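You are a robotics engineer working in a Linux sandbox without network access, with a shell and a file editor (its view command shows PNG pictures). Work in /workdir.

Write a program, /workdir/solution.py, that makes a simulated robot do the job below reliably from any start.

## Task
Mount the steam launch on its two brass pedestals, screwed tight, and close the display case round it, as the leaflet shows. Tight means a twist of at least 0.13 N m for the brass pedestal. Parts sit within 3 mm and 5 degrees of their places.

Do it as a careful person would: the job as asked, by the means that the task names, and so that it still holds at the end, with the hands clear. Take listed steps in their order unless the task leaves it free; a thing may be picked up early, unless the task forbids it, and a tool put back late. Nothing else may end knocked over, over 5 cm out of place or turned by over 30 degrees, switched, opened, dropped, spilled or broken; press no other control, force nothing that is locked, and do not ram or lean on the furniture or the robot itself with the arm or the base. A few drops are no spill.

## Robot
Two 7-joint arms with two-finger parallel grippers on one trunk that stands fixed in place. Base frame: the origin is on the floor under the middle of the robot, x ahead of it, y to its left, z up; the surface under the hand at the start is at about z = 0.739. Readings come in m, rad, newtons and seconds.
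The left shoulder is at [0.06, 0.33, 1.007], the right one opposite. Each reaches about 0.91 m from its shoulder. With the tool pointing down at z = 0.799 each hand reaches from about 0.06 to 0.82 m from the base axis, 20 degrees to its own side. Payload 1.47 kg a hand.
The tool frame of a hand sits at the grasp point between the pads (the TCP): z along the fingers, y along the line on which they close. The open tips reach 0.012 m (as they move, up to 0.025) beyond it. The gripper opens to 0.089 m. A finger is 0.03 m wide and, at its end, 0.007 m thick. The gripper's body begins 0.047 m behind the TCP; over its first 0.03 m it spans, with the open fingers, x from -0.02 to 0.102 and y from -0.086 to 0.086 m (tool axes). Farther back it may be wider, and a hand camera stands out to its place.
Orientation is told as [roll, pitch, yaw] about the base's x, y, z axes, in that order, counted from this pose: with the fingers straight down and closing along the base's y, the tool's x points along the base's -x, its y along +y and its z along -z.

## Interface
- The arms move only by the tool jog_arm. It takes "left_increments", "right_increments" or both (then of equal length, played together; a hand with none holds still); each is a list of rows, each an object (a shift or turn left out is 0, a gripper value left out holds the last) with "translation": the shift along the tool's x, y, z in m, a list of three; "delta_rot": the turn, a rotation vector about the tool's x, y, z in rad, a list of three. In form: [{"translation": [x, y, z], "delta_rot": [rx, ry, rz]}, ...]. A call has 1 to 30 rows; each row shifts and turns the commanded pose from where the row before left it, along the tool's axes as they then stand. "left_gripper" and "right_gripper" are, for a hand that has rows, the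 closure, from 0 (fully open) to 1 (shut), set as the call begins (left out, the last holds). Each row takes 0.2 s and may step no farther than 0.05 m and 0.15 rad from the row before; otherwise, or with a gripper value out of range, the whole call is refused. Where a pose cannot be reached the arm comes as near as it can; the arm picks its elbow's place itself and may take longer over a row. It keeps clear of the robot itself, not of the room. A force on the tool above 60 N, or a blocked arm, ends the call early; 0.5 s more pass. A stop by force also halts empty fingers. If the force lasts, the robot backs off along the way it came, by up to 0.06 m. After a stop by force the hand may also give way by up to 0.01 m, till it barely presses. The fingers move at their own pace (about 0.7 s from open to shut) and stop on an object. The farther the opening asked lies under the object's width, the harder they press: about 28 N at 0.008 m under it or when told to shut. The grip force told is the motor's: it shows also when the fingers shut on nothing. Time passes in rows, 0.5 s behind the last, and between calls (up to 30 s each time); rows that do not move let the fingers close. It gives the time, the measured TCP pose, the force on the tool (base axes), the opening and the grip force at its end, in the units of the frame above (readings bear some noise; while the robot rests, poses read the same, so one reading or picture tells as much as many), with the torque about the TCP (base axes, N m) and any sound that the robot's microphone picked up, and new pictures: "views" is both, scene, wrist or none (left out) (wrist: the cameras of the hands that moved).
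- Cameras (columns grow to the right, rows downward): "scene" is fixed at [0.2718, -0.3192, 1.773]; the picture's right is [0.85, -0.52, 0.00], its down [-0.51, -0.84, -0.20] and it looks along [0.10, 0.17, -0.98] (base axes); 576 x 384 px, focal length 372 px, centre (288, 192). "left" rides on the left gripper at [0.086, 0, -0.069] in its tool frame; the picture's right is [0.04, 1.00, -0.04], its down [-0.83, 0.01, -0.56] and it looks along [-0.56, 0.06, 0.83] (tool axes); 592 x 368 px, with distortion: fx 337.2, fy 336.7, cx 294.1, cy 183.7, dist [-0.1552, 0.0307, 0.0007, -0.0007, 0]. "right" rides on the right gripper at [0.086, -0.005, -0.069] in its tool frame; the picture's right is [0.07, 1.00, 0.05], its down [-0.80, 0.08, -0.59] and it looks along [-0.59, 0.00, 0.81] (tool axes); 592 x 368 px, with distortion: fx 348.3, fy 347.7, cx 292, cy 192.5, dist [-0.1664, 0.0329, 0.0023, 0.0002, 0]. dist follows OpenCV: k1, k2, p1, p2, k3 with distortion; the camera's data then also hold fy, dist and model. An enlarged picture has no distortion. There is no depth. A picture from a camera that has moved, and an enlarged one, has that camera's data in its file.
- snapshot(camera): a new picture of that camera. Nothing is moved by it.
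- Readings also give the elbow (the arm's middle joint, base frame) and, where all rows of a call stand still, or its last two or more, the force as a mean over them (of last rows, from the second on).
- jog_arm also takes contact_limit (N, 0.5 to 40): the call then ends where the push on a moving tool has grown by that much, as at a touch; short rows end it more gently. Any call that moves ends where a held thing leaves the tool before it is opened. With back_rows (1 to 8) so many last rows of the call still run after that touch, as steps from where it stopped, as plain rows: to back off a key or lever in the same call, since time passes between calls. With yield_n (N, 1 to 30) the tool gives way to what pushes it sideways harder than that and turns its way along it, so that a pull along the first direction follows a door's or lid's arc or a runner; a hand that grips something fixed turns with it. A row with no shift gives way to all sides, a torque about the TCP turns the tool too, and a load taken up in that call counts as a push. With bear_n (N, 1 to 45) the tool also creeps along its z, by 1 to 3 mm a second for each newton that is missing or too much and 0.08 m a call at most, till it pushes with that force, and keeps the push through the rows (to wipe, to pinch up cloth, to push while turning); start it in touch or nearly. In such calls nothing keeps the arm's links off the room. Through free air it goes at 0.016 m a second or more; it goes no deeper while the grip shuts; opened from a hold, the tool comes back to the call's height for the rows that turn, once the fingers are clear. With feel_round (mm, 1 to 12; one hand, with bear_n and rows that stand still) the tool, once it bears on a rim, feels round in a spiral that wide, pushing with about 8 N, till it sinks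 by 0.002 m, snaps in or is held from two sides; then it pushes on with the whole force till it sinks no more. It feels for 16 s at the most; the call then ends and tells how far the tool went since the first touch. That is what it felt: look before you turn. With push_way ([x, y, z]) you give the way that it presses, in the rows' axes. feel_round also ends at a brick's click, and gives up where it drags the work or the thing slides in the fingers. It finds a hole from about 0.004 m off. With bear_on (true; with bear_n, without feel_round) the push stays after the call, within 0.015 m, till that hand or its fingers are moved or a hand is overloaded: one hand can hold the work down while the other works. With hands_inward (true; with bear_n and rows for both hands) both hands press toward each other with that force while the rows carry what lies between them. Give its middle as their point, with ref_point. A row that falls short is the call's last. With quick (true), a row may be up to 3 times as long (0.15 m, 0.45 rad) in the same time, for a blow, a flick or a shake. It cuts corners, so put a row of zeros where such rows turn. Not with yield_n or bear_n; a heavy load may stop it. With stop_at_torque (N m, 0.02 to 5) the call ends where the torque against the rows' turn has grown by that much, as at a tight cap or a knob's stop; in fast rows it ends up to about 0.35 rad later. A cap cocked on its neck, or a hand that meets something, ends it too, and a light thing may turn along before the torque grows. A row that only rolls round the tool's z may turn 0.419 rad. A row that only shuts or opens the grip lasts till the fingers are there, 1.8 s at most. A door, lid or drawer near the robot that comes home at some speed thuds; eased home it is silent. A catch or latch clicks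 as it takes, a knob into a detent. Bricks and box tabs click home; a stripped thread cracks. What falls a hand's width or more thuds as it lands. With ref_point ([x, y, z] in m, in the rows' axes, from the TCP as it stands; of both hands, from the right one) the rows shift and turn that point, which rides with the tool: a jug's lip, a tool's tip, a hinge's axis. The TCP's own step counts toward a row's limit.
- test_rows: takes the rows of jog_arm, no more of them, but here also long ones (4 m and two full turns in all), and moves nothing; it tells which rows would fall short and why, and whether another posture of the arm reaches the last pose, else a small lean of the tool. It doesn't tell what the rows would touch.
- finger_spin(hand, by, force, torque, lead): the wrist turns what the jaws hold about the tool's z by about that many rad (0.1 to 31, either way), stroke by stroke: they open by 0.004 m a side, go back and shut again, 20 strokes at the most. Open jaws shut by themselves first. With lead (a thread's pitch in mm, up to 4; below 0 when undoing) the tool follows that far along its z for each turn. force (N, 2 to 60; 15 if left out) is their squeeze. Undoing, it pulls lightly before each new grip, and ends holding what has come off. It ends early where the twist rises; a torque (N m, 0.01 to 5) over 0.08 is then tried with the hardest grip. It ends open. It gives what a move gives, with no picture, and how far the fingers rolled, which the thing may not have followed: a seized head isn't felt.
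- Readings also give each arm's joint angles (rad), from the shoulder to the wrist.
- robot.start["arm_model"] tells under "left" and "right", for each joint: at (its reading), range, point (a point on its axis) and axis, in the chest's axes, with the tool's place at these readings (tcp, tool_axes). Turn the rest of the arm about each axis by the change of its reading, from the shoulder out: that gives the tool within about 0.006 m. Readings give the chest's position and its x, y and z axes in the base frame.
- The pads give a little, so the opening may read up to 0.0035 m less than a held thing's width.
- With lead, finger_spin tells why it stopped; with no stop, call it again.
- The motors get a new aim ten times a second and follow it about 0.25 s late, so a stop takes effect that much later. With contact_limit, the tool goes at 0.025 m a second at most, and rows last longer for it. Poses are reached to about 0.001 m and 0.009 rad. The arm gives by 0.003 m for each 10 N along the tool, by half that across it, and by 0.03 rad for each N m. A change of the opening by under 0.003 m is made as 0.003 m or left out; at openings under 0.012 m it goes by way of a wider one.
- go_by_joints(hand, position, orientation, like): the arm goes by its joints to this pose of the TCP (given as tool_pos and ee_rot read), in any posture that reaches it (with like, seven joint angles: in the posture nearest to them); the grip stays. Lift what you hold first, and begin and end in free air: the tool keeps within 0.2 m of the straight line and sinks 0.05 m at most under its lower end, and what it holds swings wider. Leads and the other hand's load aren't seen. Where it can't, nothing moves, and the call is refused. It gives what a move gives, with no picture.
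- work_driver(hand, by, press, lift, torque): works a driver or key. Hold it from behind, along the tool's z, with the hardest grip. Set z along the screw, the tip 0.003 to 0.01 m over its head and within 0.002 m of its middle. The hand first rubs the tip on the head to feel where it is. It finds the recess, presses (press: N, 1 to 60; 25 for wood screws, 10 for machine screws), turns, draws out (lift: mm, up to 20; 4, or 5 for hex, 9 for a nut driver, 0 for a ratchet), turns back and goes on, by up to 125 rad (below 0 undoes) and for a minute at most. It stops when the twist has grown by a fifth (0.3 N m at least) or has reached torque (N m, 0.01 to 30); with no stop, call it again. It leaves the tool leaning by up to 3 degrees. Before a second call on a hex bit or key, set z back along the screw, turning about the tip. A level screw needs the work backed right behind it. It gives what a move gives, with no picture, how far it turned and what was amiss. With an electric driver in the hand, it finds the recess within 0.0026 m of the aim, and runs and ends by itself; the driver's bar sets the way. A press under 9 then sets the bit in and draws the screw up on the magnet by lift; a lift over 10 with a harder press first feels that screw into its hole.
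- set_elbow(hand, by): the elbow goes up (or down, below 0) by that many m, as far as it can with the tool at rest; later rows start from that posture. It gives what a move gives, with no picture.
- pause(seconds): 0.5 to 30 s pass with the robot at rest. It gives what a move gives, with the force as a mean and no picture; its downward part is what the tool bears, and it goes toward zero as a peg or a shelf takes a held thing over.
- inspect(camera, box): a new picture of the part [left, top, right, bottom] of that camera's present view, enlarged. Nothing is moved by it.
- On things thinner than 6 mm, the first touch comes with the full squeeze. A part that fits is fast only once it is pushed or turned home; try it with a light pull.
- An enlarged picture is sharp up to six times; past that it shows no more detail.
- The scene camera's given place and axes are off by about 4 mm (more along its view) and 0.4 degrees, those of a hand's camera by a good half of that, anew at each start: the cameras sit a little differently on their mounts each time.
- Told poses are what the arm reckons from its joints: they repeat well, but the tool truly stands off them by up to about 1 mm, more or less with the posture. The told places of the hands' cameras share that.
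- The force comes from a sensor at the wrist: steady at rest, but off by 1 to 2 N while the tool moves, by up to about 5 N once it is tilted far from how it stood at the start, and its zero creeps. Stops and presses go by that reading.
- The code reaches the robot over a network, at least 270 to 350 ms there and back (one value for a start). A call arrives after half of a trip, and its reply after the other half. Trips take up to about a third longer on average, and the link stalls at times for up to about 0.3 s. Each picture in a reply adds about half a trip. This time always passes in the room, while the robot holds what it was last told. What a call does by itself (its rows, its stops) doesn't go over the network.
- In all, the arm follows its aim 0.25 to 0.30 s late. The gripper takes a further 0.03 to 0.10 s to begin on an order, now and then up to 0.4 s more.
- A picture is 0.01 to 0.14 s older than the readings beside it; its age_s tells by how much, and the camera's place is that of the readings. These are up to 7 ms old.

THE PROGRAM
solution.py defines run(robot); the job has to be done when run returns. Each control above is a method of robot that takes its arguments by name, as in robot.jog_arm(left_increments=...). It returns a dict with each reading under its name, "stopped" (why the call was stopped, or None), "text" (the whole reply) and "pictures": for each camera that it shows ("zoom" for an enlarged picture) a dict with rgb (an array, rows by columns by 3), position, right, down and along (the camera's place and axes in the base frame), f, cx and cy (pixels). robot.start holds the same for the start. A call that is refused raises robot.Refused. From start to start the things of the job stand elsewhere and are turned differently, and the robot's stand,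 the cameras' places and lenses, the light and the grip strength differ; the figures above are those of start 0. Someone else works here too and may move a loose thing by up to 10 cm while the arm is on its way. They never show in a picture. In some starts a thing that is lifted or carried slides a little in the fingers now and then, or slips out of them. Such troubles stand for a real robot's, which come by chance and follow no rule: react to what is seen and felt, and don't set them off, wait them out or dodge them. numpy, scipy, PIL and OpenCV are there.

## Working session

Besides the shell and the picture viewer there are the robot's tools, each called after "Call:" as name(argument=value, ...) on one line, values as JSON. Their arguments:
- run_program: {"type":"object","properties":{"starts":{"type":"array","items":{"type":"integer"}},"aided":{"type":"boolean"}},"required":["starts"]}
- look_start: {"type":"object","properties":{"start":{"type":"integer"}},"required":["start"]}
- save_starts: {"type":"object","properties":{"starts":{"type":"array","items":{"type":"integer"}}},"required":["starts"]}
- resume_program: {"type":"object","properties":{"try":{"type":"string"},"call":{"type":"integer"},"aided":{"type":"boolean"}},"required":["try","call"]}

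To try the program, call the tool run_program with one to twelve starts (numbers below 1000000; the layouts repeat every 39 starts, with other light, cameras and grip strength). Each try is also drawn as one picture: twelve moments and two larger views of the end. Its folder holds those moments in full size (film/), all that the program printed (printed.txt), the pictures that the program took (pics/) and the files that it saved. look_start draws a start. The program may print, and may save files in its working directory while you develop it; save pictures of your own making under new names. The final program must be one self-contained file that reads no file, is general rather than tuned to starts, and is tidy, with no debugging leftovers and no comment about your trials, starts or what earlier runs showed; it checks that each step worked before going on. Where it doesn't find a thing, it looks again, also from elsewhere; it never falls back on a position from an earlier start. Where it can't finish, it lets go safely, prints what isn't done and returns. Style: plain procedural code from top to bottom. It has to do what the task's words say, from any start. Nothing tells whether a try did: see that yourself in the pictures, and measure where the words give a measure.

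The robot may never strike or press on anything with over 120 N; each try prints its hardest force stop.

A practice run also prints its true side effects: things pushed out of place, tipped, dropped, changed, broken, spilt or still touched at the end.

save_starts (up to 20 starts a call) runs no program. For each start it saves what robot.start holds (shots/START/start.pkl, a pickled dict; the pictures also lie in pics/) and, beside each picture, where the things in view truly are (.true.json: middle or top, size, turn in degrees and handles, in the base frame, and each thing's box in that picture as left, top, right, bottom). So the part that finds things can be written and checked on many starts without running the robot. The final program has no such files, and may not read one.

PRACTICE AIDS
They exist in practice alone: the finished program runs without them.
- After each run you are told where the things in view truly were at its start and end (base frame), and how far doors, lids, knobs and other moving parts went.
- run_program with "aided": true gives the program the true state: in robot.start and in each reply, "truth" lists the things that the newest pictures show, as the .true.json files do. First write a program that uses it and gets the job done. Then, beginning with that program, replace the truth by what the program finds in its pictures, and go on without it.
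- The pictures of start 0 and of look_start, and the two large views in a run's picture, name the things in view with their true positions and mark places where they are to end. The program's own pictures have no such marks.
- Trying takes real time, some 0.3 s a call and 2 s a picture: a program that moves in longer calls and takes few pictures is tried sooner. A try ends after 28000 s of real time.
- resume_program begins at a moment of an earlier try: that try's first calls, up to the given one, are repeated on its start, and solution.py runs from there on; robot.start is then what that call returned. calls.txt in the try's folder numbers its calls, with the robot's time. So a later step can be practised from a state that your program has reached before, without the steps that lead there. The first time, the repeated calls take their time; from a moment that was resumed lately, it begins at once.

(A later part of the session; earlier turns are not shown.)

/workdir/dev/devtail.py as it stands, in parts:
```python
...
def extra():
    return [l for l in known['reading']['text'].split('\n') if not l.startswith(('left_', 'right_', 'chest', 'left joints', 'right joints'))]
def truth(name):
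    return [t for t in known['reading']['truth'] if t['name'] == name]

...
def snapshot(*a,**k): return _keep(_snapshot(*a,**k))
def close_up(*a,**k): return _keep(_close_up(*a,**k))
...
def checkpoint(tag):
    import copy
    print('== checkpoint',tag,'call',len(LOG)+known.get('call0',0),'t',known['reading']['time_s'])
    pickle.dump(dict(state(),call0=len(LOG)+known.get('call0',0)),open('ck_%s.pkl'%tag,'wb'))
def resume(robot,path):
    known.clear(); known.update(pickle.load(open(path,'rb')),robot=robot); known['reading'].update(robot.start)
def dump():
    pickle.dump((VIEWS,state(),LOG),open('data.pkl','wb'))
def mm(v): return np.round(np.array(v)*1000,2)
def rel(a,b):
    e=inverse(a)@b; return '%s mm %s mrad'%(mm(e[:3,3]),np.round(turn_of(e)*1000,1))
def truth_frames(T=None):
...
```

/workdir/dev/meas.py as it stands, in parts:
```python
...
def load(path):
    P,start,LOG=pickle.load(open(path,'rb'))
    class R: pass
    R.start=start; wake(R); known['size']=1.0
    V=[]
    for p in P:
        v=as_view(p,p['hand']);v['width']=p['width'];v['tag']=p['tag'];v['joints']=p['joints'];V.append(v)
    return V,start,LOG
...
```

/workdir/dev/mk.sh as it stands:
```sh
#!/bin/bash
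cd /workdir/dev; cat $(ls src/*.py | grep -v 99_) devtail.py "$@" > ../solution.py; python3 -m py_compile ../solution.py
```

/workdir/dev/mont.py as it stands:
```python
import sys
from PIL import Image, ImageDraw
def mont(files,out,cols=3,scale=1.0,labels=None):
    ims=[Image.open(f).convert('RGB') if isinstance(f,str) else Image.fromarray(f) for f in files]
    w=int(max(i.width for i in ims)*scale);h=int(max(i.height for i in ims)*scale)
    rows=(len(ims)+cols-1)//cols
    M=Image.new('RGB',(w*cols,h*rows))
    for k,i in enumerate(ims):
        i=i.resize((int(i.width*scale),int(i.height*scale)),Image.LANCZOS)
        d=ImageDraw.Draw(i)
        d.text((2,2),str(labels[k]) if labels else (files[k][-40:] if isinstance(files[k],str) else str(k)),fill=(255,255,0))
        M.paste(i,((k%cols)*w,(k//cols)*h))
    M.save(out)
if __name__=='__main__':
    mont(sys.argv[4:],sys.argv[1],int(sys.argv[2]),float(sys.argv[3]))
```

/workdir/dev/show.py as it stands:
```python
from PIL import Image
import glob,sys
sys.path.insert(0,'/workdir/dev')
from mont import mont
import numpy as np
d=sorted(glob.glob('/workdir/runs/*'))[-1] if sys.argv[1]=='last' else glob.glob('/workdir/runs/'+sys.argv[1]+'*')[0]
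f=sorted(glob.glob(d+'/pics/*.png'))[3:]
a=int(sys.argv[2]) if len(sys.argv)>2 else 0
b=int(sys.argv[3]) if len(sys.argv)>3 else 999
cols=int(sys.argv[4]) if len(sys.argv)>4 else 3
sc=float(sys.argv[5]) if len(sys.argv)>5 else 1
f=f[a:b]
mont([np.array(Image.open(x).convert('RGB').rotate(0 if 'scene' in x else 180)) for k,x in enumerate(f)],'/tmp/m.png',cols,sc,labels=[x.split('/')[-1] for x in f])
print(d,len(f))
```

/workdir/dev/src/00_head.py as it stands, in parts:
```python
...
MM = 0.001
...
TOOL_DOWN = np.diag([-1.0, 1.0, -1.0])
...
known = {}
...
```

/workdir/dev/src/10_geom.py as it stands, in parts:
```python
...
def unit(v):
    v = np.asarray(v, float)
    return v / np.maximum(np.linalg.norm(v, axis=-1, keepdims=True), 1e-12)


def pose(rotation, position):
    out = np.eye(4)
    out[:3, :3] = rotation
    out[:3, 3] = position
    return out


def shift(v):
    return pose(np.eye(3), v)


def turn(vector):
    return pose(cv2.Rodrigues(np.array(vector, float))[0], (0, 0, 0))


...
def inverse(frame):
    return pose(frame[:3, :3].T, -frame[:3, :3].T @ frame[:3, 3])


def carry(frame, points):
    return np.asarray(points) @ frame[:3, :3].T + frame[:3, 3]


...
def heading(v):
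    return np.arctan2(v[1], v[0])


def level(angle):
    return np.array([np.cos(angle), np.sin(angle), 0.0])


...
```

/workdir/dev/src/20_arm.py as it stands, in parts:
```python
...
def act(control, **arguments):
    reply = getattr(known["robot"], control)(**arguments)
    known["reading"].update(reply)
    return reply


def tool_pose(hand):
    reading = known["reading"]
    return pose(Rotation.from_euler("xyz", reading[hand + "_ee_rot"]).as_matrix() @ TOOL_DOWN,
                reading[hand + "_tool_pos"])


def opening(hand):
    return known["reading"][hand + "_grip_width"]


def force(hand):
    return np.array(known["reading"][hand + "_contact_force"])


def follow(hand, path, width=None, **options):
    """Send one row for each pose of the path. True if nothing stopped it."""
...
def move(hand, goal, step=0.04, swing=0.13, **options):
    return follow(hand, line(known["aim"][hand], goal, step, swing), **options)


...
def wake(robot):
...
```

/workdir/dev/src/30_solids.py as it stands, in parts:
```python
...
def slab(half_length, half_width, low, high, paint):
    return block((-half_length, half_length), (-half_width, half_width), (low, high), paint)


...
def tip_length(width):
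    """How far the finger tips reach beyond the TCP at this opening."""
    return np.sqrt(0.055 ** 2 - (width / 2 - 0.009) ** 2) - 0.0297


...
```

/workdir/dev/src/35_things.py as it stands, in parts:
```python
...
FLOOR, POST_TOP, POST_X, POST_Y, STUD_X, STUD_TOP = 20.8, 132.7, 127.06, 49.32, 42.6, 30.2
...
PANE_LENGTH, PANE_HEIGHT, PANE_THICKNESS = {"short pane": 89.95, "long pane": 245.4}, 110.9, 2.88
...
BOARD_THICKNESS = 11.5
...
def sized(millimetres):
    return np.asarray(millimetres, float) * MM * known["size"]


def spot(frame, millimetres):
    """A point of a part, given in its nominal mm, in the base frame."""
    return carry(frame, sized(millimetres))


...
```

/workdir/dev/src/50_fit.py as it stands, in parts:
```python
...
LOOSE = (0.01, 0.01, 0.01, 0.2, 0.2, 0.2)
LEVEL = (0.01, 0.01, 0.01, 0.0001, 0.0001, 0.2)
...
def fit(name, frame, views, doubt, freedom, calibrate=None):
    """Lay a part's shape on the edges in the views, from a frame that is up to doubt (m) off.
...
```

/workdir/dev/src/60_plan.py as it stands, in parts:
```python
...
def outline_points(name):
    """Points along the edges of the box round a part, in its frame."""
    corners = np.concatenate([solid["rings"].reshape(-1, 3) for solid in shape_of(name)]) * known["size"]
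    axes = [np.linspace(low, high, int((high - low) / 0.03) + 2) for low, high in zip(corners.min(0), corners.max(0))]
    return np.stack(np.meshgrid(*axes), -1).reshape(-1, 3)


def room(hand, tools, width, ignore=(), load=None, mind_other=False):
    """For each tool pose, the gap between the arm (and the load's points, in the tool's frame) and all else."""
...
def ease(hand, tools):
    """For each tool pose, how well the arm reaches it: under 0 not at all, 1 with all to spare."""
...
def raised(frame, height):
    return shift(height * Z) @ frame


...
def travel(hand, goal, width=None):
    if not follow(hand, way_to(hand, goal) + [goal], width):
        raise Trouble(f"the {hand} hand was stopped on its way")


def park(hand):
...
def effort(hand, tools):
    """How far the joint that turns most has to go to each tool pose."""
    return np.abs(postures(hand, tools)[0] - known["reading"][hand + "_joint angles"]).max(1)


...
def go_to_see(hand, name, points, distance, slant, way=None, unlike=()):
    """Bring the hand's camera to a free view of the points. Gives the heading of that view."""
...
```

View /tmp/m.png

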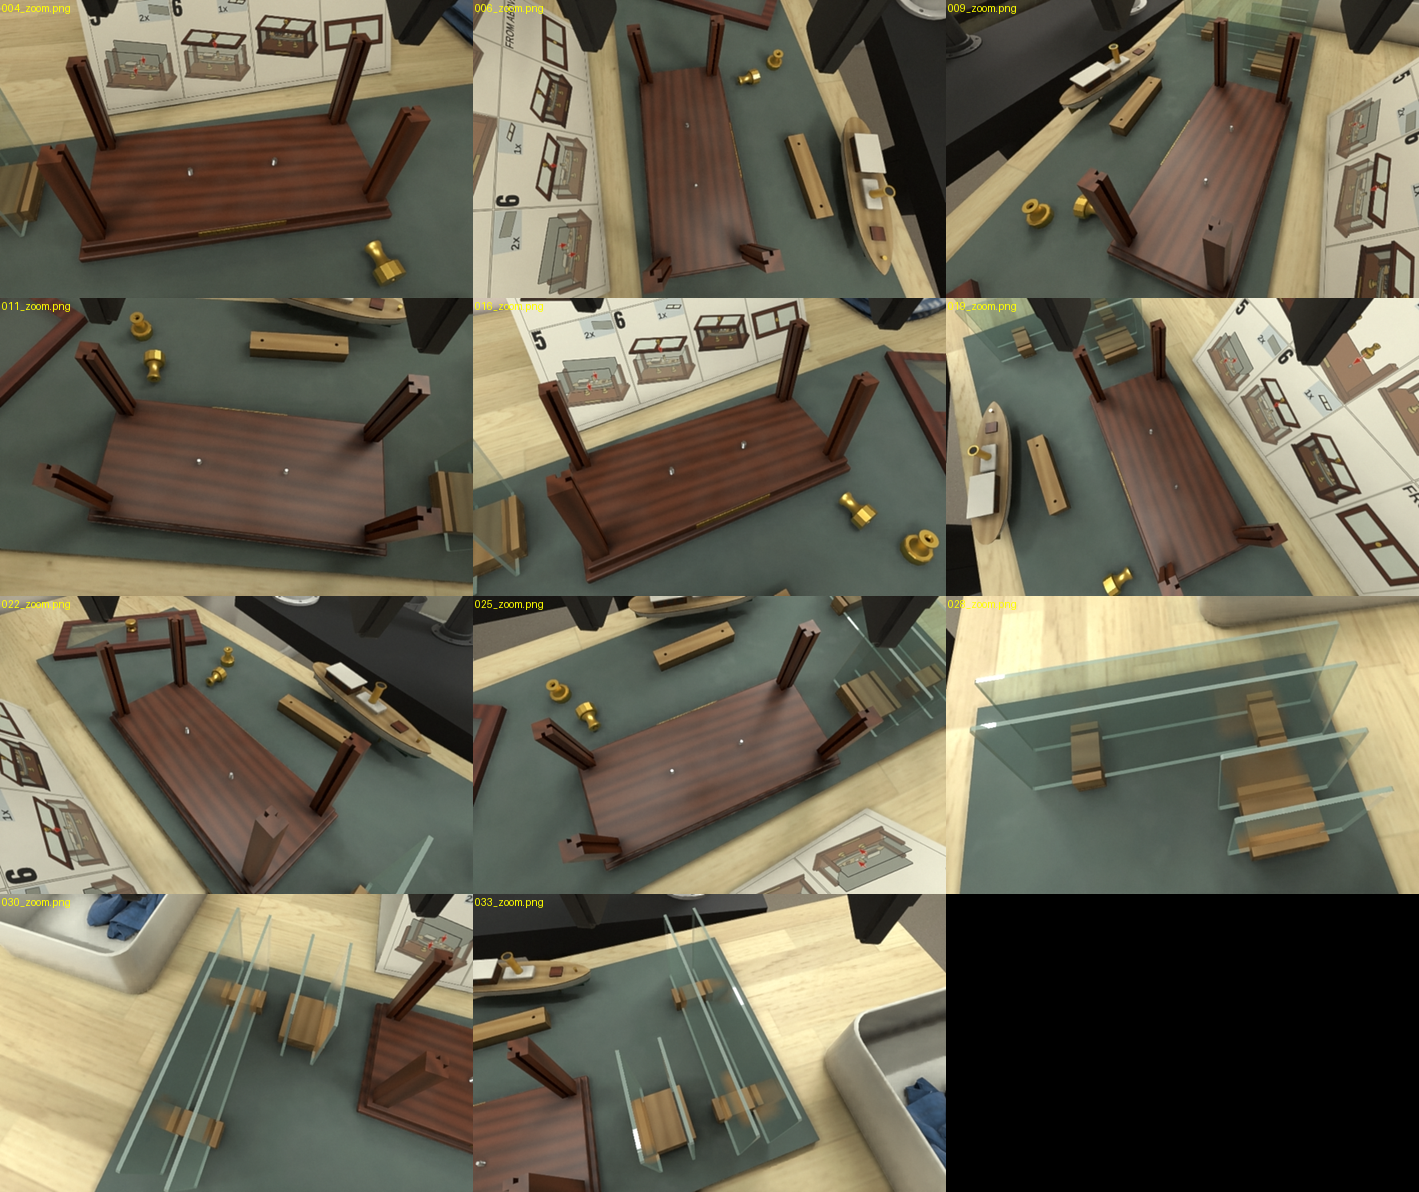

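```bash
cd /workdir/dev; cat > common.py <<'EOF'
def setup():
    known['at']=truth_frames(); known['size']=truth('display case base')[0]['size'][0]/.288
    known['surroundings']=[([slab(2000,2000,-100,-BOARD_THICKNESS,'table')],known['at']['board'])]
    print('true size',known['size'])
def calib(h):
    B=known['at']['base'];V=[];ways=[]
    ways.append(go_to_see(h,'base',spot(B,(0,0,70)),.36,.4))
    V.append(close_up(h,carry(B,outline_points('base')),.005))
    for i,sl in((1,.7),(1,.3),(-1,.7),(-1,.3)):
        P=spot(B,[(i*POST_X,j*POST_Y,POST_TOP) for j in(-1,1)])
        ways.append(go_to_see(h,'base',P,.17,sl,unlike=ways))
        V.append(close_up(h,P,.015))
    B,s=fit('base',B,V,.004,LEVEL,calibrate=h)
    print(h,'calib',s,mm(known['fix'][h]),known['size'],rel(known['at']['base'],B),np.round(ways,1));known['at']['base']=B
def best_of(h,pairs):
    e=[ease(h,p).min()-.01*effort(h,p[0])[0] for p in pairs]; print('ease',np.round(e,2)); return int(np.argmax(e))
def ft(h): 
    R=tool_pose(h)[:3,:3]; return 'F %s T %s'%(np.round(force(h)@R,1),np.round(np.array(known['reading'][h+'_wrist_torque'])@R,3))
EOF
cat > exp4.py <<'EOF'
def run(robot):
  try:
    wake(robot);setup()
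    park('right');calib('left')
    h='left';names=[n for n in known['at'] if 'pane' in n]
    P=np.concatenate([carry(known['at'][n],outline_points(n)) for n in names]);V=[];ways=[]
    for w in(1.57,.5,3):
        go_to_see(h,'',P.mean(0)+.03*Z,.3,.45,way=w);V.append(close_up(h,P))
    for n in names:
        F,s=fit(n,known['at'][n],V,.003,LOOSE);print(n,s,rel(known['at'][n],F));known['at'][n]=F
    checkpoint('a')
    n=min([n for n in names if 'short' in n],key=lambda n:known['at'][n][1,3]);B=known['at']['base']
    slots=[B@shift(sized((i*POST_X,0,FLOOR)))@turn(j*np.pi/2*Z) for i in(-1,1) for j in(-1,1)]
    grips=[shift(sized((0,0,PANE_HEIGHT))-.003*Z)@turn(k*np.pi*Z)@pose(TOOL_DOWN,(0,0,0)) for k in(0,1)]
    opts=[(g,s) for g in grips for s in slots]
    g,s=opts[best_of(h,[[known['at'][n]@g,raised(s@g,.13)] for g,s in opts])]
    T=known['at'][n]@g
    travel(h,raised(T,.05),.018);move(h,T,contact_limit=6);follow(h,[T]*3,0);print(opening(h),ft(h))
    known['held'][h]=(n,inverse(g));del known['at'][n]
    move(h,raised(T,.04),.01);print(ft(h));snapshot(h)
    top=raised(s@g,sized(POST_TOP-FLOOR))
    travel(h,raised(top,.02));snapshot(h);known['top']=top
    checkpoint('b')
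    for dy in(0,.3,-.3,.6,-.6,1,-1,1.5,-1.5):
        A=top@shift(dy*MM*Y)
        move(h,raised(A,.004));ok=move(h,raised(A,-.005),.001,contact_limit=3)
        print(dy,ok,rel(top,tool_pose(h)),ft(h))
        move(h,raised(A,.008))
  finally: dump()
EOF
./mk.sh common.py exp4.py
```

```text
(no output)
```

Call:
run_program(starts=[16,0], aided=true)

```text
start 16: the program ran to its end; ended at 120 s after 54 calls; force stops 0; side effects: end pane is still touched; picture: runs/011_start16/film.png
truly, at the start (base frame, m): display case base middle [0.54, 0.021, 0.829], turned -82.0 degrees; model steam launch middle [0.313, 0.068, 0.8], turned 87.0 degrees; display case lid middle [0.517, -0.329, 0.777], turned 161.0 degrees; long pane middle [0.429, 0.331, 0.822], turned 11.0 degrees; short pane middle [0.512, 0.264, 0.822], turned 11.0 degrees; long pane middle [0.436, 0.296, 0.822], turned 11.0 degrees; short pane middle [0.519, 0.228, 0.822], turned 11.0 degrees; brass pedestal middle [0.448, -0.111, 0.773], turned 109.0 degrees; brass pedestal middle [0.399, -0.146, 0.776], turned 127.0 degrees; display case project board middle [0.473, 0.006, 0.765], turned -79.0 degrees; display case leaflet middle [0.784, 0.01, 0.881], turned -77.0 degrees
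truly, at the end (base frame, m): display case base middle [0.54, 0.021, 0.829], turned -81.0 degrees; model steam launch middle [0.313, 0.068, 0.8], turned 87.0 degrees; display case lid middle [0.517, -0.329, 0.777], turned 161.0 degrees; long pane middle [0.429, 0.331, 0.822], turned 11.0 degrees; short pane middle [0.512, 0.264, 0.822], turned 11.0 degrees; long pane middle [0.436, 0.296, 0.822], turned 11.0 degrees; short pane middle [0.521, 0.15, 0.962], turned -171.0 degrees; brass pedestal middle [0.448, -0.111, 0.773], turned 109.0 degrees; brass pedestal middle [0.399, -0.146, 0.776], turned 127.0 degrees; display case project board middle [0.473, 0.006, 0.765], turned -79.0 degrees; display case leaflet middle [0.784, 0.01, 0.881], turned -77.0 degrees
true size 1.0347222222222223
left calib 0.9418813660874775 [ 0.79  0.48 -3.07 -7.2   0.98  2.53 -1.5 ] 1.0337341588521085 [ 0.   -0.74 -0.02] mm [-0.1  0.1  7.1] mrad [0.  4.5 2.9 1.6 5. ]
long pane 1 0.9646522234891676 [-0.15 -0.85  1.41] mm [-14.6  -0.7   0.6] mrad
short pane 1 0.9450867052023122 [-0.18 -0.25  0.64] mm [ 3.4 -0.1  0.6] mrad
long pane 2 0.9497716894977168 [-0.23 -0.36  1.32] mm [-14.3   0.6   1.3] mrad
short pane 2 0.9117647058823529 [-0.17  1.11  0.63] mm [22.7 -1.   0.8] mrad
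== checkpoint a call 19 t 56.8
ease [ 0.97  0.97 -0.02 -0.02  0.99  0.99 -0.   -0.  ]
0.0028 F [ 0.1  0.3 -0. ] T [-0.049 -0.01   0.   ]
F [0.1 0.1 0.7] T [ 0.023 -0.016  0.01 ]
== checkpoint b call 27 t 75.5
0 True [-0.29 -0.17  4.21] mm [ 0.1 -2.1  0.7] mrad F [-0.   0.1  0.5] T [ 0.007  0.021 -0.   ]
0.3 True [0.19 0.01 5.11] mm [ 0.1 -2.1  0.7] mrad F [-0.1 -0.   0.4] T [ 0.037  0.026 -0.   ]
-0.3 True [-0.48 -0.29  4.41] mm [ 0.1 -2.1  0.7] mrad F [-0.1 -0.1  0.6] T [-0.024  0.027 -0.01 ]
0.6 True [0.07 0.09 4.51] mm [ 2.1 -2.1  0.7] mrad F [-0.1 -0.3  0.5] T [0.03  0.004 0.01 ]
-0.6 True [-0.4  -0.79  4.81] mm [ 0.1 -2.1  0.7] mrad F [-0.2 -0.   0.8] T [-0.026  0.037  0.   ]
1 True [0.4  0.64 4.81] mm [ 2.1 -4.1  0.7] mrad F [-0.5 -0.8  0.3] T [ 0.084 -0.018  0.01 ]
-1 True [-0.13 -1.25  4.31] mm [-2.9  3.9 -0.3] mrad F [-0.1  0.2  0.8] T [-0.023  0.017 -0.01 ]
   [50] stop: stopped in row 7 (left hand): the force on the tool changed by as much as was asked; the commanded pose now lies on the row's line, as far along as th
1.5 False [-0.15  1.57 -1.29] mm [-1.9 -0.1 -0.3] mrad F [-0.1 -0.1 -0.1] T [-0.011  0.008 -0.01 ]
-1.5 True [ 0.16 -1.21  4.61] mm [-2.9 -0.1 -0.3] mrad F [-0.3  0.4  0.8] T [-0.057  0.042 -0.01 ]

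start 0: the program ran to its end; ended at 123 s after 54 calls; force stops 0; side effects: end pane is still touched; picture: runs/011_start0/film.png
truly, at the start (base frame, m): display case base middle [0.437, -0.066, 0.817], turned -80.0 degrees; model steam launch middle [0.271, 0.125, 0.789], turned 87.0 degrees; display case lid middle [0.392, -0.388, 0.766], turned 6.0 degrees; long pane middle [0.449, 0.261, 0.81], turned -3.0 degrees; short pane middle [0.511, 0.176, 0.81], turned -3.0 degrees; long pane middle [0.447, 0.227, 0.81], turned -3.0 degrees; short pane middle [0.509, 0.143, 0.81], turned -3.0 degrees; brass pedestal middle [0.466, 0.12, 0.763], turned 97.0 degrees; brass pedestal middle [0.308, -0.197, 0.763], turned 23.0 degrees; display case project board middle [0.412, -0.054, 0.755], turned -93.0 degrees; display case leaflet middle [0.766, -0.07, 0.872], turned -85.0 degrees
truly, at the end (base frame, m): display case base middle [0.437, -0.066, 0.817], turned -80.0 degrees; model steam launch middle [0.271, 0.125, 0.789], turned 87.0 degrees; display case lid middle [0.392, -0.388, 0.766], turned 6.0 degrees; long pane middle [0.449, 0.261, 0.81], turned -3.0 degrees; short pane middle [0.511, 0.176, 0.81], turned -3.0 degrees; long pane middle [0.447, 0.226, 0.81], turned -3.0 degrees; short pane middle [0.415, 0.057, 0.947], turned -171.0 degrees; brass pedestal middle [0.466, 0.12, 0.763], turned 97.0 degrees; brass pedestal middle [0.308, -0.197, 0.763], turned 23.0 degrees; display case project board middle [0.412, -0.054, 0.755], turned -93.0 degrees; display case leaflet middle [0.766, -0.07, 0.872], turned -85.0 degrees
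true size 1.0
left calib 0.9376520681265207 [-1.65  0.93 -4.58  3.18 -3.3  -1.28 -1.54] 0.9981396419323769 [ 0.54 -0.32  1.83] mm [ 0.1  0.  -1.3] mrad [6.  4.2 2.6 1.3 4.7]
long pane 1 0.8907103825136612 [ 0.44 -1.81  1.51] mm [-22.    0.1  -4.8] mrad
short pane 1 0.8794520547945206 [0.28 1.04 1.78] mm [18.6 -3.4 -5.8] mrad
long pane 2 0.9664864864864865 [ 0.57 -1.82  1.65] mm [-21.6  -0.4  -5.2] mrad
short pane 2 0.9342465753424658 [ 0.13 -0.08  1.81] mm [-2.2 -2.7 -6.2] mrad
== checkpoint a call 19 t 57.0
ease [0.97 0.97 0.28 0.28 1.   1.   0.31 0.31]
0.0029 F [ 0.1 -0.4 -0.3] T [ 0.061  0.006 -0.02 ]
F [ 0.3 -0.1  0.5] T [-0.012 -0.039 -0.   ]
== checkpoint b call 27 t 75.2
0 True [ 0.96 -0.17  4.78] mm [ 0.  -1.9 -0.8] mrad F [-1.1  1.  -0.3] T [-0.161 -0.069  0.   ]
0.3 True [0.89 0.23 5.18] mm [ 2.   0.1 -1.8] mrad F [-0.5  0.2  0.4] T [-0.045  0.023 -0.01 ]
-0.3 True [ 0.87 -0.28  4.98] mm [ 2.   0.1 -1.8] mrad F [-0.9  0.5 -0.2] T [-0.132  0.058 -0.   ]
0.6 True [0.82 0.62 5.28] mm [ 4.   0.1 -1.8] mrad F [-0.6 -0.2  0. ] T [-0.03   0.056 -0.   ]
   [41] stop: stopped in row 8 (left hand): the force on the tool changed by as much as was asked; the commanded pose now lies on the row's line, as far along as th
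-0.6 False [ 0.52 -1.16 -0.32] mm [ 4.   2.1 -1.8] mrad F [-0.6  0.1 -0.4] T [ 0.034  0.097 -0.   ]
1 True [0.39 0.75 5.68] mm [-2.  -3.9 -1.8] mrad F [-0.1 -0.4  0.3] T [ 0.016  0.023 -0.02 ]
   [47] stop: stopped in row 10 (left hand): the force on the tool changed by as much as was asked; the commanded pose now lies on the row's line, as far along as t
-1 False [ 0.22 -0.6   3.18] mm [-3.  -3.9 -1.8] mrad F [0.2 0.4 0.1] T [-0.006 -0.021 -0.01 ]
1.5 True [0.6  0.68 5.08] mm [ 1.   2.1 -0.8] mrad F [-0.1  0.1  0.6] T [ 0.007 -0.039 -0.01 ]
   [53] stop: stopped in row 8 (left hand): the force on the tool changed by as much as was asked; the commanded pose now lies on the row's line, as far along as th
-1.5 False [-0.36 -1.92 -0.12] mm [ 1.   4.1 -0.8] mrad F [-0.3 -0.2 -0.5] T [-0.013  0.018 -0.   ]
```

```bash
cd /workdir/dev; python3 show.py 011_start16 0 12 3 0.8; grep -n "stop" ../runs/011_start0/printed.txt | head -2; python3 - <<'EOF'
import pickle
V,S,L=pickle.load(open('/workdir/runs/011_start0/data.pkl','rb'))
print(L[40][2]['text'])
EOF
```

```text
/workdir/runs/011_start16 10
16:   [41] stop: stopped in row 8 (left hand): the force on the tool changed by as much as was asked; the commanded pose now lies on the row's line, as far along as th
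19:   [47] stop: stopped in row 10 (left hand): the force on the tool changed by as much as was asked; the commanded pose now lies on the row's line, as far along as t
time_s: 99.8
left_tool_pos: [0.4146, 0.0571, 0.9928]
left_ee_rot: [-0.004, 0.002, 0.175]
left_contact_force: [0.6, 0.2, 0.4]
left_wrist_torque: [-0.05, 0.09, 0.0]
left_grip_width: 0.0029
left_grasp_force: 24.7
left_joint angles: [0.806, -0.093, -0.147, 2.068, -0.01, 1.162, -2.304]
left_elbow: [0.0829, 0.317, 1.304]
right_tool_pos: [0.2998, -0.4901, 1.067]
right_ee_rot: [0.004, -0.002, -2.985]
right_contact_force: [-0.2, 0.1, -0.1]
right_wrist_torque: [-0.01, -0.03, -0.01]
right_grip_width: 0.0888
right_grasp_force: 0.0
right_joint angles: [0.183, -0.787, -0.504, 2.309, -0.354, 1.555, -0.34]
right_elbow: [-0.1079, -0.3869, 1.2461]
left joints allow a turn about the tool's z of: [0.698, -5.236]
chest position: [-0.0001, 0.0002, 1.007]
chest axes: [[1.0, 0.0, 0.0], [0.0, 1.0, 0.0], [0.0, 0.0, 1.0]]
stopped in row 8 (left hand): the force on the tool changed by as much as was asked; the commanded pose now lies on the row's line, as far along as the tool got
```

View /tmp/m.png

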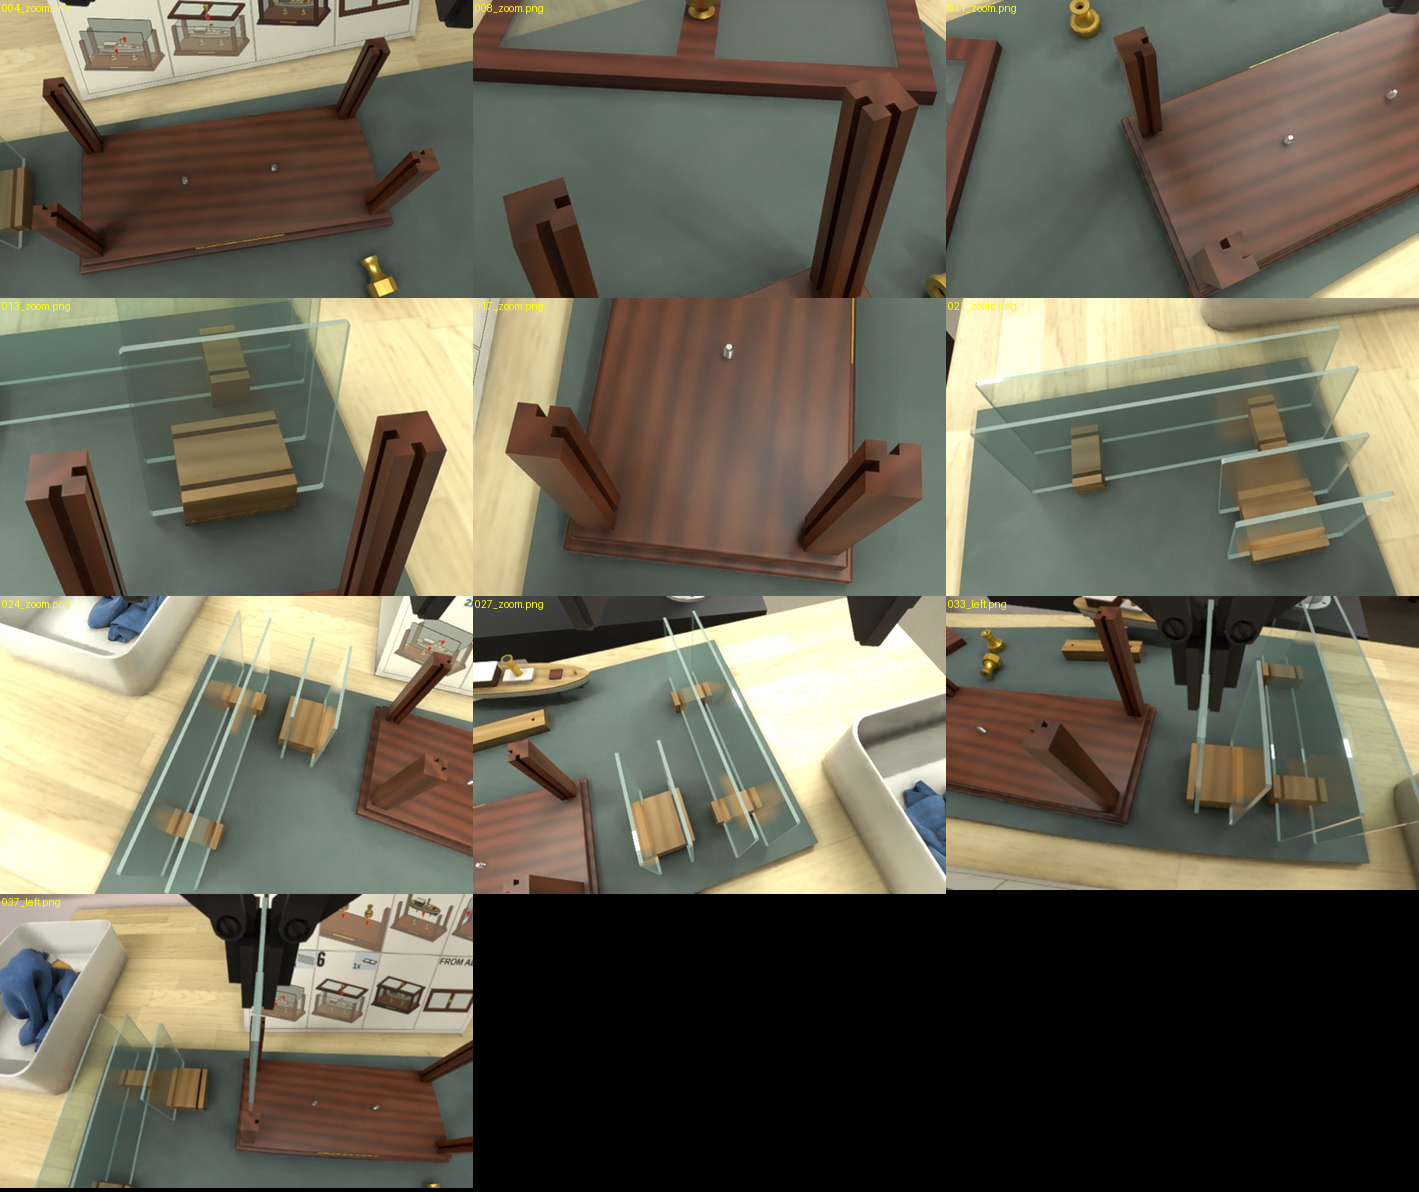

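```bash
cd /workdir/dev; cat >> common.py <<'EOF'
def tips_at(point, along, across, width):
    along=unit(along); across=unit(across)
    return pose(np.transpose([np.cross(across,along),across,along]),point-tip_length(width)*along)
def measure(h,n,dist,doubt=.004,free=LEVEL):
    F=known['at'][n];V=[];ways=[];P=carry(F,outline_points(n))
    for sl in(.7,.5):
        ways.append(go_to_see(h,n,P,dist,sl,unlike=ways));V.append(close_up(h,P,.012))
    G,s=fit(n,F,V,doubt,free);print(n,round(s,2),rel(F,G));known['at'][n]=G;return V
EOF
cat > exp5.py <<'EOF'
def run(robot):
  try:
    wake(robot);setup()
    h='right';park('left');calib(h);n='pedestal 2'
    V=measure(h,n,.17)
    F=known['at'][n]
    r=[fit(n,F@turn(a*Z),V,.001,LEVEL) for a in(0,.17,.35)];print([(round(s,2),rel(F,G)) for G,s in r])
    F=known['at'][n]=max(r,key=lambda x:x[1])[0];B=known['at']['base']
    grips=[tips_at(sized((0,0,3)),-Z,level(k*np.pi/6),.024) for k in range(12)]
    g=grips[best_of(h,[[F@g] for g in grips])];T=F@g
    print('room',room(h,T,.036,ignore=[n,'board']))
    travel(h,raised(T,.05),.036);move(h,T,contact_limit=6);follow(h,[T]*3,0);print(opening(h),ft(h))
    known['held'][h]=(n,inverse(g));del known['at'][n]
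    move(h,raised(T,.05),.01);follow(h,[known['aim'][h]]*2);print(ft(h))
    G=tool_pose(h)@inverse(g);v=close_up(h,carry(G,outline_points(n)));G=v['tool']@inverse(g)
    G2,s=fit(n,G,[v],.002,LOOSE);print('in hand',s,rel(G,G2))
    stud=spot(B,(STUD_X,0,STUD_TOP))
    S=tips_at(stud+sized(3)*Z,-Z,level(heading(B[:3,1])-np.pi/2),.024);print('camera heading',heading(S[:3,0]))
    travel(h,raised(S,.01));snapshot(h);known['S']=S
    move(h,raised(S,-.008),.001,contact_limit=4);print(rel(S,tool_pose(h)),ft(h))
    checkpoint('c')
    follow(h,[known['aim'][h]]*5,bear_n=5);print(rel(S,tool_pose(h)),ft(h),extra())
    for k in range(8):
        r=act('finger_spin',hand=h,by=6.28,force=20,torque=.16,lead=.8);print(rel(S,tool_pose(h)),ft(h),extra())
        close_up(h,stud,.03)
        if 'twist' in r['text'] and k>5: break
  finally: dump()
EOF
./mk.sh common.py exp5.py
```

```text
(no output)
```

Call:
run_program(starts=[16], aided=true)

```text
start 16: the program ran to its end; ended at 255 s after 40 calls; force stops 0; side effects: the hand isn't clear of plinth; picture: runs/012_start16/film.png
truly, at the start (base frame, m): display case base middle [0.54, 0.021, 0.829], turned -82.0 degrees; model steam launch middle [0.313, 0.068, 0.8], turned 87.0 degrees; display case lid middle [0.517, -0.329, 0.777], turned 161.0 degrees; long pane middle [0.429, 0.331, 0.822], turned 11.0 degrees; short pane middle [0.512, 0.264, 0.822], turned 11.0 degrees; long pane middle [0.436, 0.296, 0.822], turned 11.0 degrees; short pane middle [0.519, 0.228, 0.822], turned 11.0 degrees; brass pedestal middle [0.448, -0.111, 0.773], turned 109.0 degrees; brass pedestal middle [0.399, -0.146, 0.776], turned 127.0 degrees; display case project board middle [0.473, 0.006, 0.765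], turned -79.0 degrees; display case leaflet middle [0.784, 0.01, 0.881], turned -77.0 degrees
truly, at the end (base frame, m): display case base middle [0.573, 0.004, 0.829], turned -137.0 degrees; model steam launch middle [0.313, 0.068, 0.8], turned 87.0 degrees; display case lid middle [0.517, -0.329, 0.777], turned 161.0 degrees; long pane middle [0.429, 0.331, 0.822], turned 11.0 degrees; short pane middle [0.512, 0.264, 0.822], turned 11.0 degrees; long pane middle [0.436, 0.296, 0.822], turned 11.0 degrees; short pane middle [0.519, 0.229, 0.822], turned 11.0 degrees; brass pedestal middle [0.43, -0.102, 0.773], turned -157.0 degrees; brass pedestal middle [0.54, -0.026, 0.798], turned -105.0 degrees; display case project board middle [0.473, 0.006, 0.765], turned -79.0 degrees; display case leaflet middle [0.829, -0.007, 0.881], turned -83.0 degrees; blue club t-shirt middle [0.617, 0.587, 0.788], its own corners (two of the hem, then the upper outer ends) [[0.609, 0.667, 0.754], [0.639, 0.595, 0.754], [0.522, 0.555, 0.754], [0.68, 0.658, 0.756]], the middle of its top edge [0.58, 0.488, 0.754], 17% lying open; laundry basket middle [0.606, 0.594, 0.795], turned -171.0 degrees
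 3.4 1.8 3.1]
pedestal 2 0.89 [-0.64 -0.08 -0.54] mm [ -0.   -0.  143.9] mrad
[(np.float64(0.92), '[0.01 0.   0.01] mm [ -0.  -0. 111.] mrad'), (np.float64(0.92), '[0.01 0.   0.01] mm [ -0.   -0.  114.6] mrad'), (np.float64(0.86), '[ 0.01  0.   -0.01] mm [ -0.  -0. 484.] mrad')]
ease [ 0.65  0.65  0.65  0.65  0.64  0.64  0.63  0.62  0.62  0.61  0.61 -0.09]
room [0.0148]
0.0244 F [-0.2  0.2 -0.8] T [0.084 0.01  0.   ]
F [-0.   0.1  0.8] T [ 0.03  -0.011  0.01 ]
in hand 0.9578059071729957 [ 0.19 -0.48 -0.92] mm [-1.8 -4.4  1.3] mrad
camera heading 0.14813197312159604
[-0.15  0.65  6.38] mm [ 2.   2.  -0.5] mrad F [-1.1  0.3 -2.1] T [-0.015 -0.033  0.   ]
== checkpoint c call 25 t 60.6
[-0.15  0.65  6.38] mm [ 2.   2.  -0.5] mrad F [-1.6  0.1 -4.5] T [-0.085 -0.043 -0.   ] ['time_s: 62.5']
[-1.51  2.98  9.28] mm [-11.6   1.9 367.7] mrad F [-0.3  0.1 -0. ] T [0.003 0.061 0.001] ['time_s: 107.4', 'fingers rolled: 6.283', 'strokes: 6']
[-4.42  2.85 10.88] mm [-13.3   0.4 734.7] mrad F [-0.3  0.2  0. ] T [0.025 0.055 0.001] ['time_s: 154.9', 'fingers rolled: 6.283', 'strokes: 6']
   [31] stop: the twist at the wrist rose to the torque asked for
[-6.09  2.5  11.28] mm [ -12.9  -13.9 -373.5] mrad F [-0.1 -0.2 -0.2] T [-0.024  0.021  0.001] ['time_s: 204.1', 'fingers rolled: 5.707', 'strokes: 6', 'stopped: the twist at the wrist rose to the torque asked for']
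   [33] stop: the twist at the wrist rose to the torque asked for
[-5.8   2.64 11.28] mm [  -8.3  -12.8 -340.5] mrad F [-0.   0.2  0. ] T [ 0.026  0.014 -0.   ] ['time_s: 217.0', 'fingers rolled: 0.017', 'strokes: 2', 'stopped: the twist at the wrist rose to the torque asked for']
   [35] stop: the twist at the wrist rose to the torque asked for
[-5.71  2.65 11.38] mm [  -6.3  -13.2 -335.5] mrad F [-0.1  0.  -0.1] T [-0.     0.022  0.   ] ['time_s: 229.5', 'fingers rolled: 0.017', 'strokes: 2', 'stopped: the twist at the wrist rose to the torque asked for']
   [37] stop: the twist at the wrist rose to the torque asked for
[-5.61  2.67 11.38] mm [  -4.3  -13.5 -331.5] mrad F [-0.3  0.2 -0.1] T [ 0.026  0.059 -0.   ] ['time_s: 242.0', 'fingers rolled: 0.017', 'strokes: 2', 'stopped: the twist at the wrist rose to the torque asked for']
   [39] stop: the twist at the wrist rose to the torque asked for
[-5.59  2.57 11.28] mm [  -2.3  -13.9 -329.5] mrad F [-0.2 -0.1 -0.4] T [-0.005  0.031  0.   ] ['time_s: 254.5', 'fingers rolled: 0.017', 'strokes: 2', 'stopped: the twist at the wrist rose to the torque asked for']
```

View /workdir/runs/012_start16/film.png

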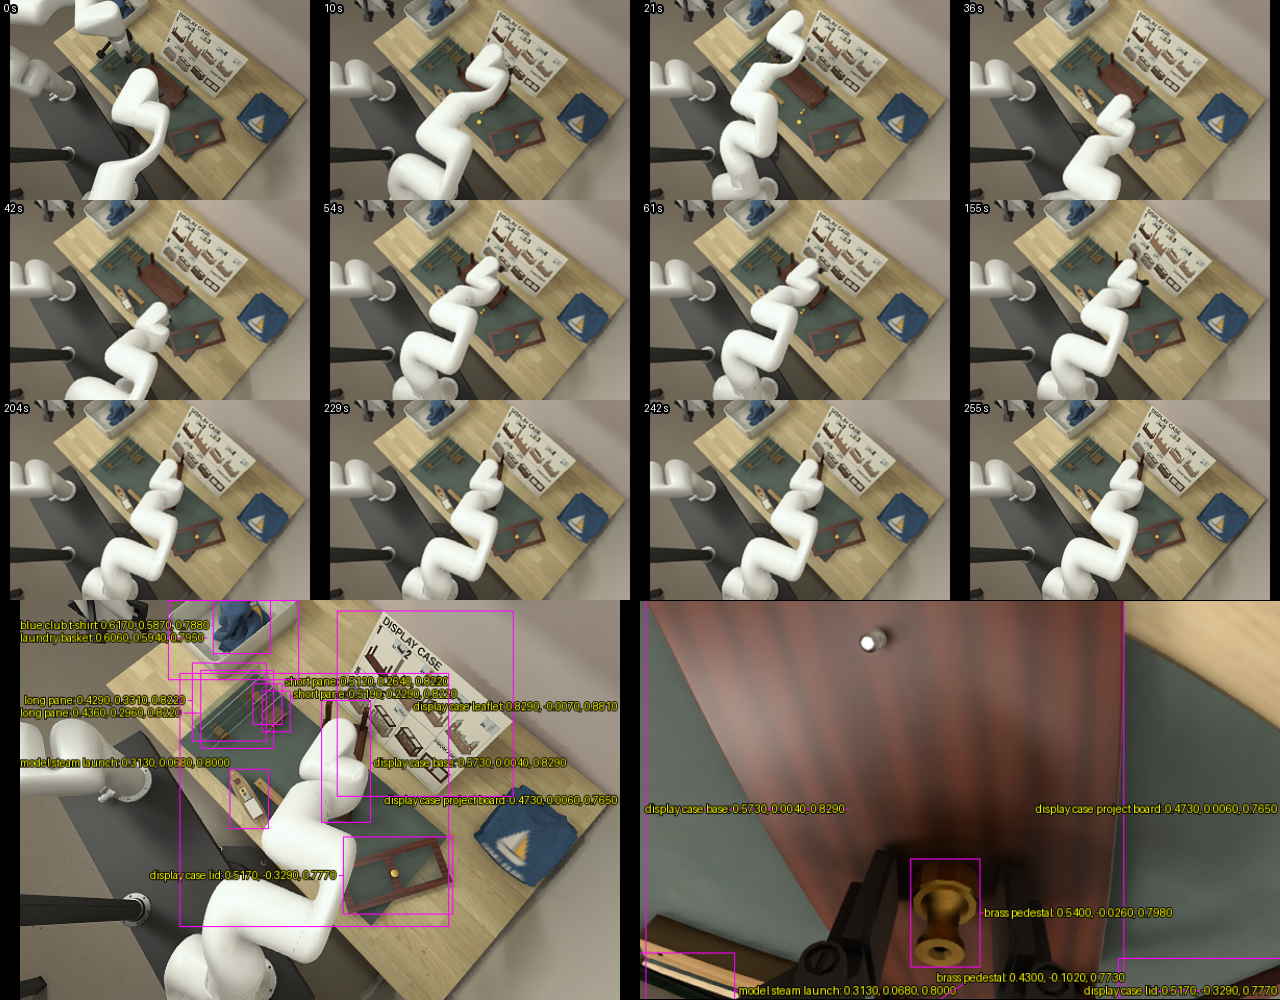

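```bash
cd /workdir/dev; head -4 ../runs/012_start16/printed.txt; python3 show.py last 5 17 3 0.8
```

```text
true size 1.0347222222222223
right calib 0.9756795422031473 [ 0.61 -0.46 -2.01  4.02 -3.81 -1.93  1.35] 1.0360138490399173 [-0.07  0.35 -1.13] mm [-0.   0.   8.5] mrad [0.3 5.  3.4 1.8 3.1]
pedestal 2 0.89 [-0.64 -0.08 -0.54] mm [ -0.   -0.  143.9] mrad
[(np.float64(0.92), '[0.01 0.   0.01] mm [ -0.  -0. 111.] mrad'), (np.float64(0.92), '[0.01 0.   0.01] mm [ -0.   -0.  114.6] mrad'), (np.float64(0.86), '[ 0.01  0.   -0.01] mm [ -0.  -0. 484.] mrad')]
/workdir/runs/012_start16 11
```

View /tmp/m.png

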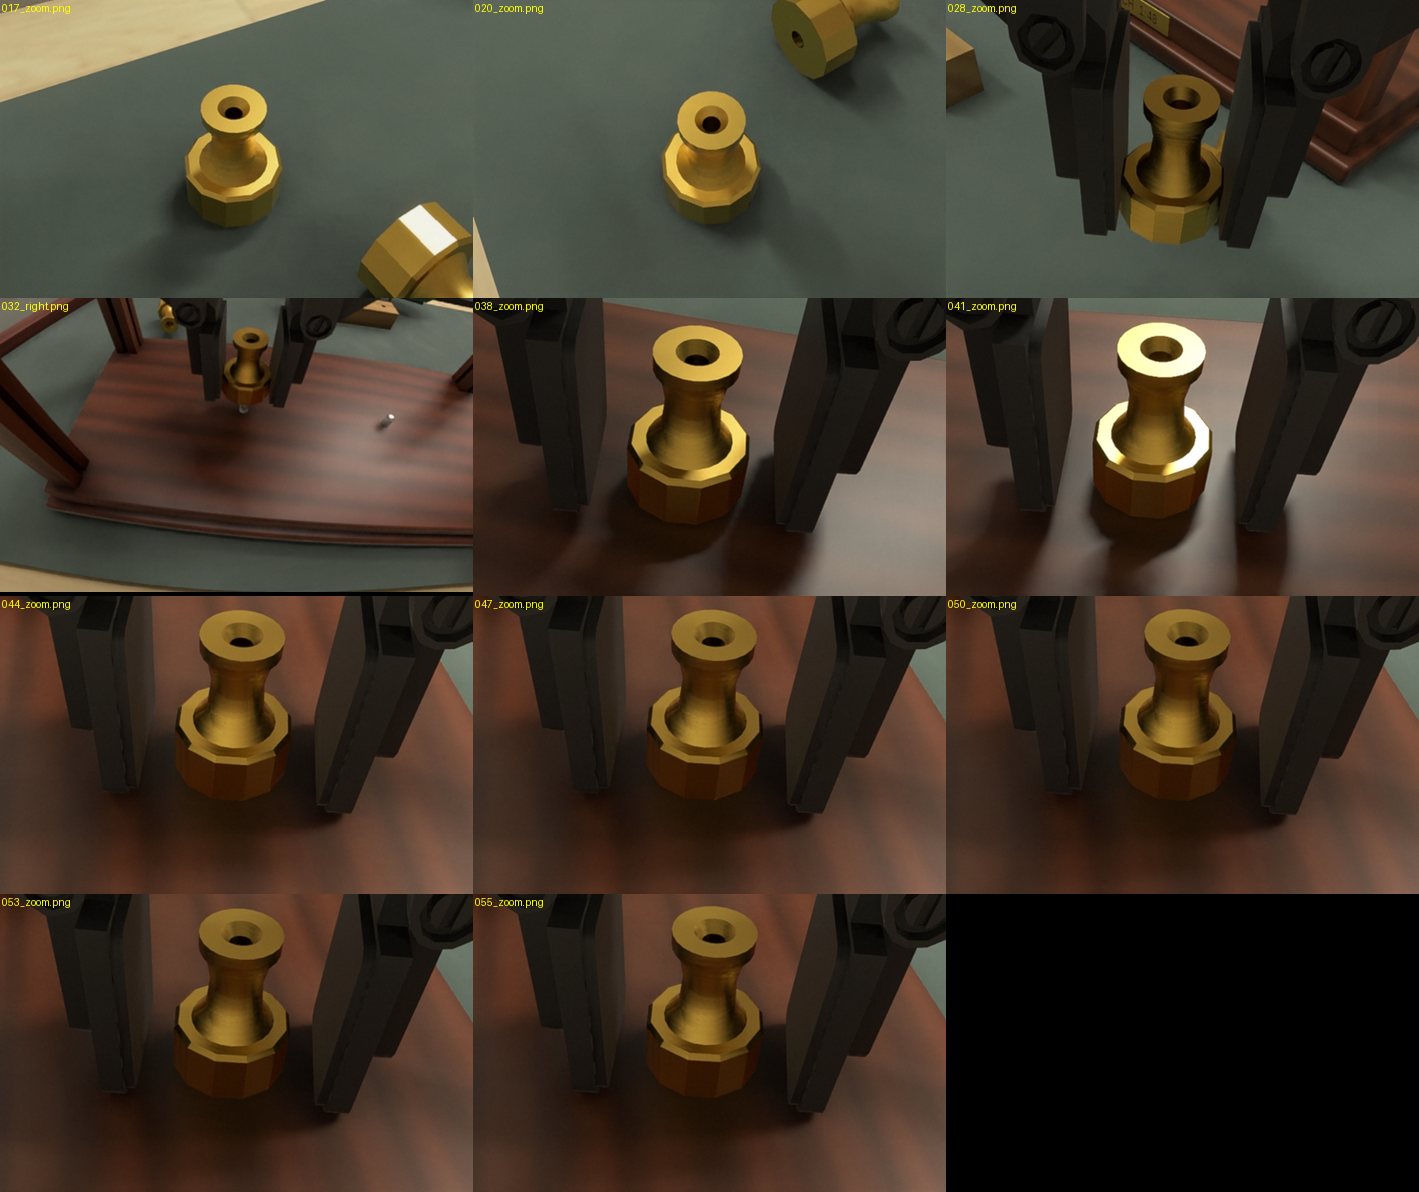

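```bash
cd /workdir/dev; cat > exp6.py <<'EOF'
def run(robot):
  try:
    resume(robot,'/workdir/runs/012_start16/ck_c.pkl');h='right';S=known['S'];B=known['at']['base'];stud=spot(B,(STUD_X,0,STUD_TOP))
    def spin(by,step,wait=0,**o):
        A=known['aim'][h];n=int(np.ceil(abs(by)/step-1e-6))
        ok=follow(h,[A]*wait+[A@turn(Z*by*(i+1)/n) for i in range(n)],**o)
        if 'bear_n' in o: known['aim'][h]=pose(known['aim'][h][:3,:3],np.r_[known['aim'][h][:2,3],tool_pose(h)[2,3]])
        print(round(by,2),rel(S,tool_pose(h)),ft(h),opening(h),extra());return ok
    back=2.618
    for k in range(12):
        spin(-back,.41,3,width=.034)
        if k%2==0:
            v=close_up(h,stud,.03);G=pose(v['tool'][:3,:3]@TOOL_DOWN,spot(B,(STUD_X,0,FLOOR+1.5)));G2,s=fit('pedestal',G,[v],.003,LEVEL);print('   ped',round(s,2),rel(B@shift(sized((STUD_X,0,FLOOR))),G2))
        back=np.pi
        ok=spin(1.5,.1,4,width=0,bear_n=4,stop_at_torque=.05) and spin(1.38 if k==0 else np.pi-1.5,.1,0,bear_n=4,stop_at_torque=.05)
        if not ok: break
    checkpoint('d')
    follow(h,[known['aim'][h]]*8,bear_n=20);print(rel(S,tool_pose(h)),ft(h))
    for k in range(14): spin(.03,.015,bear_n=20)
  finally: dump()
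EOF
./mk.sh common.py exp6.py
```

```text
(no output)
```

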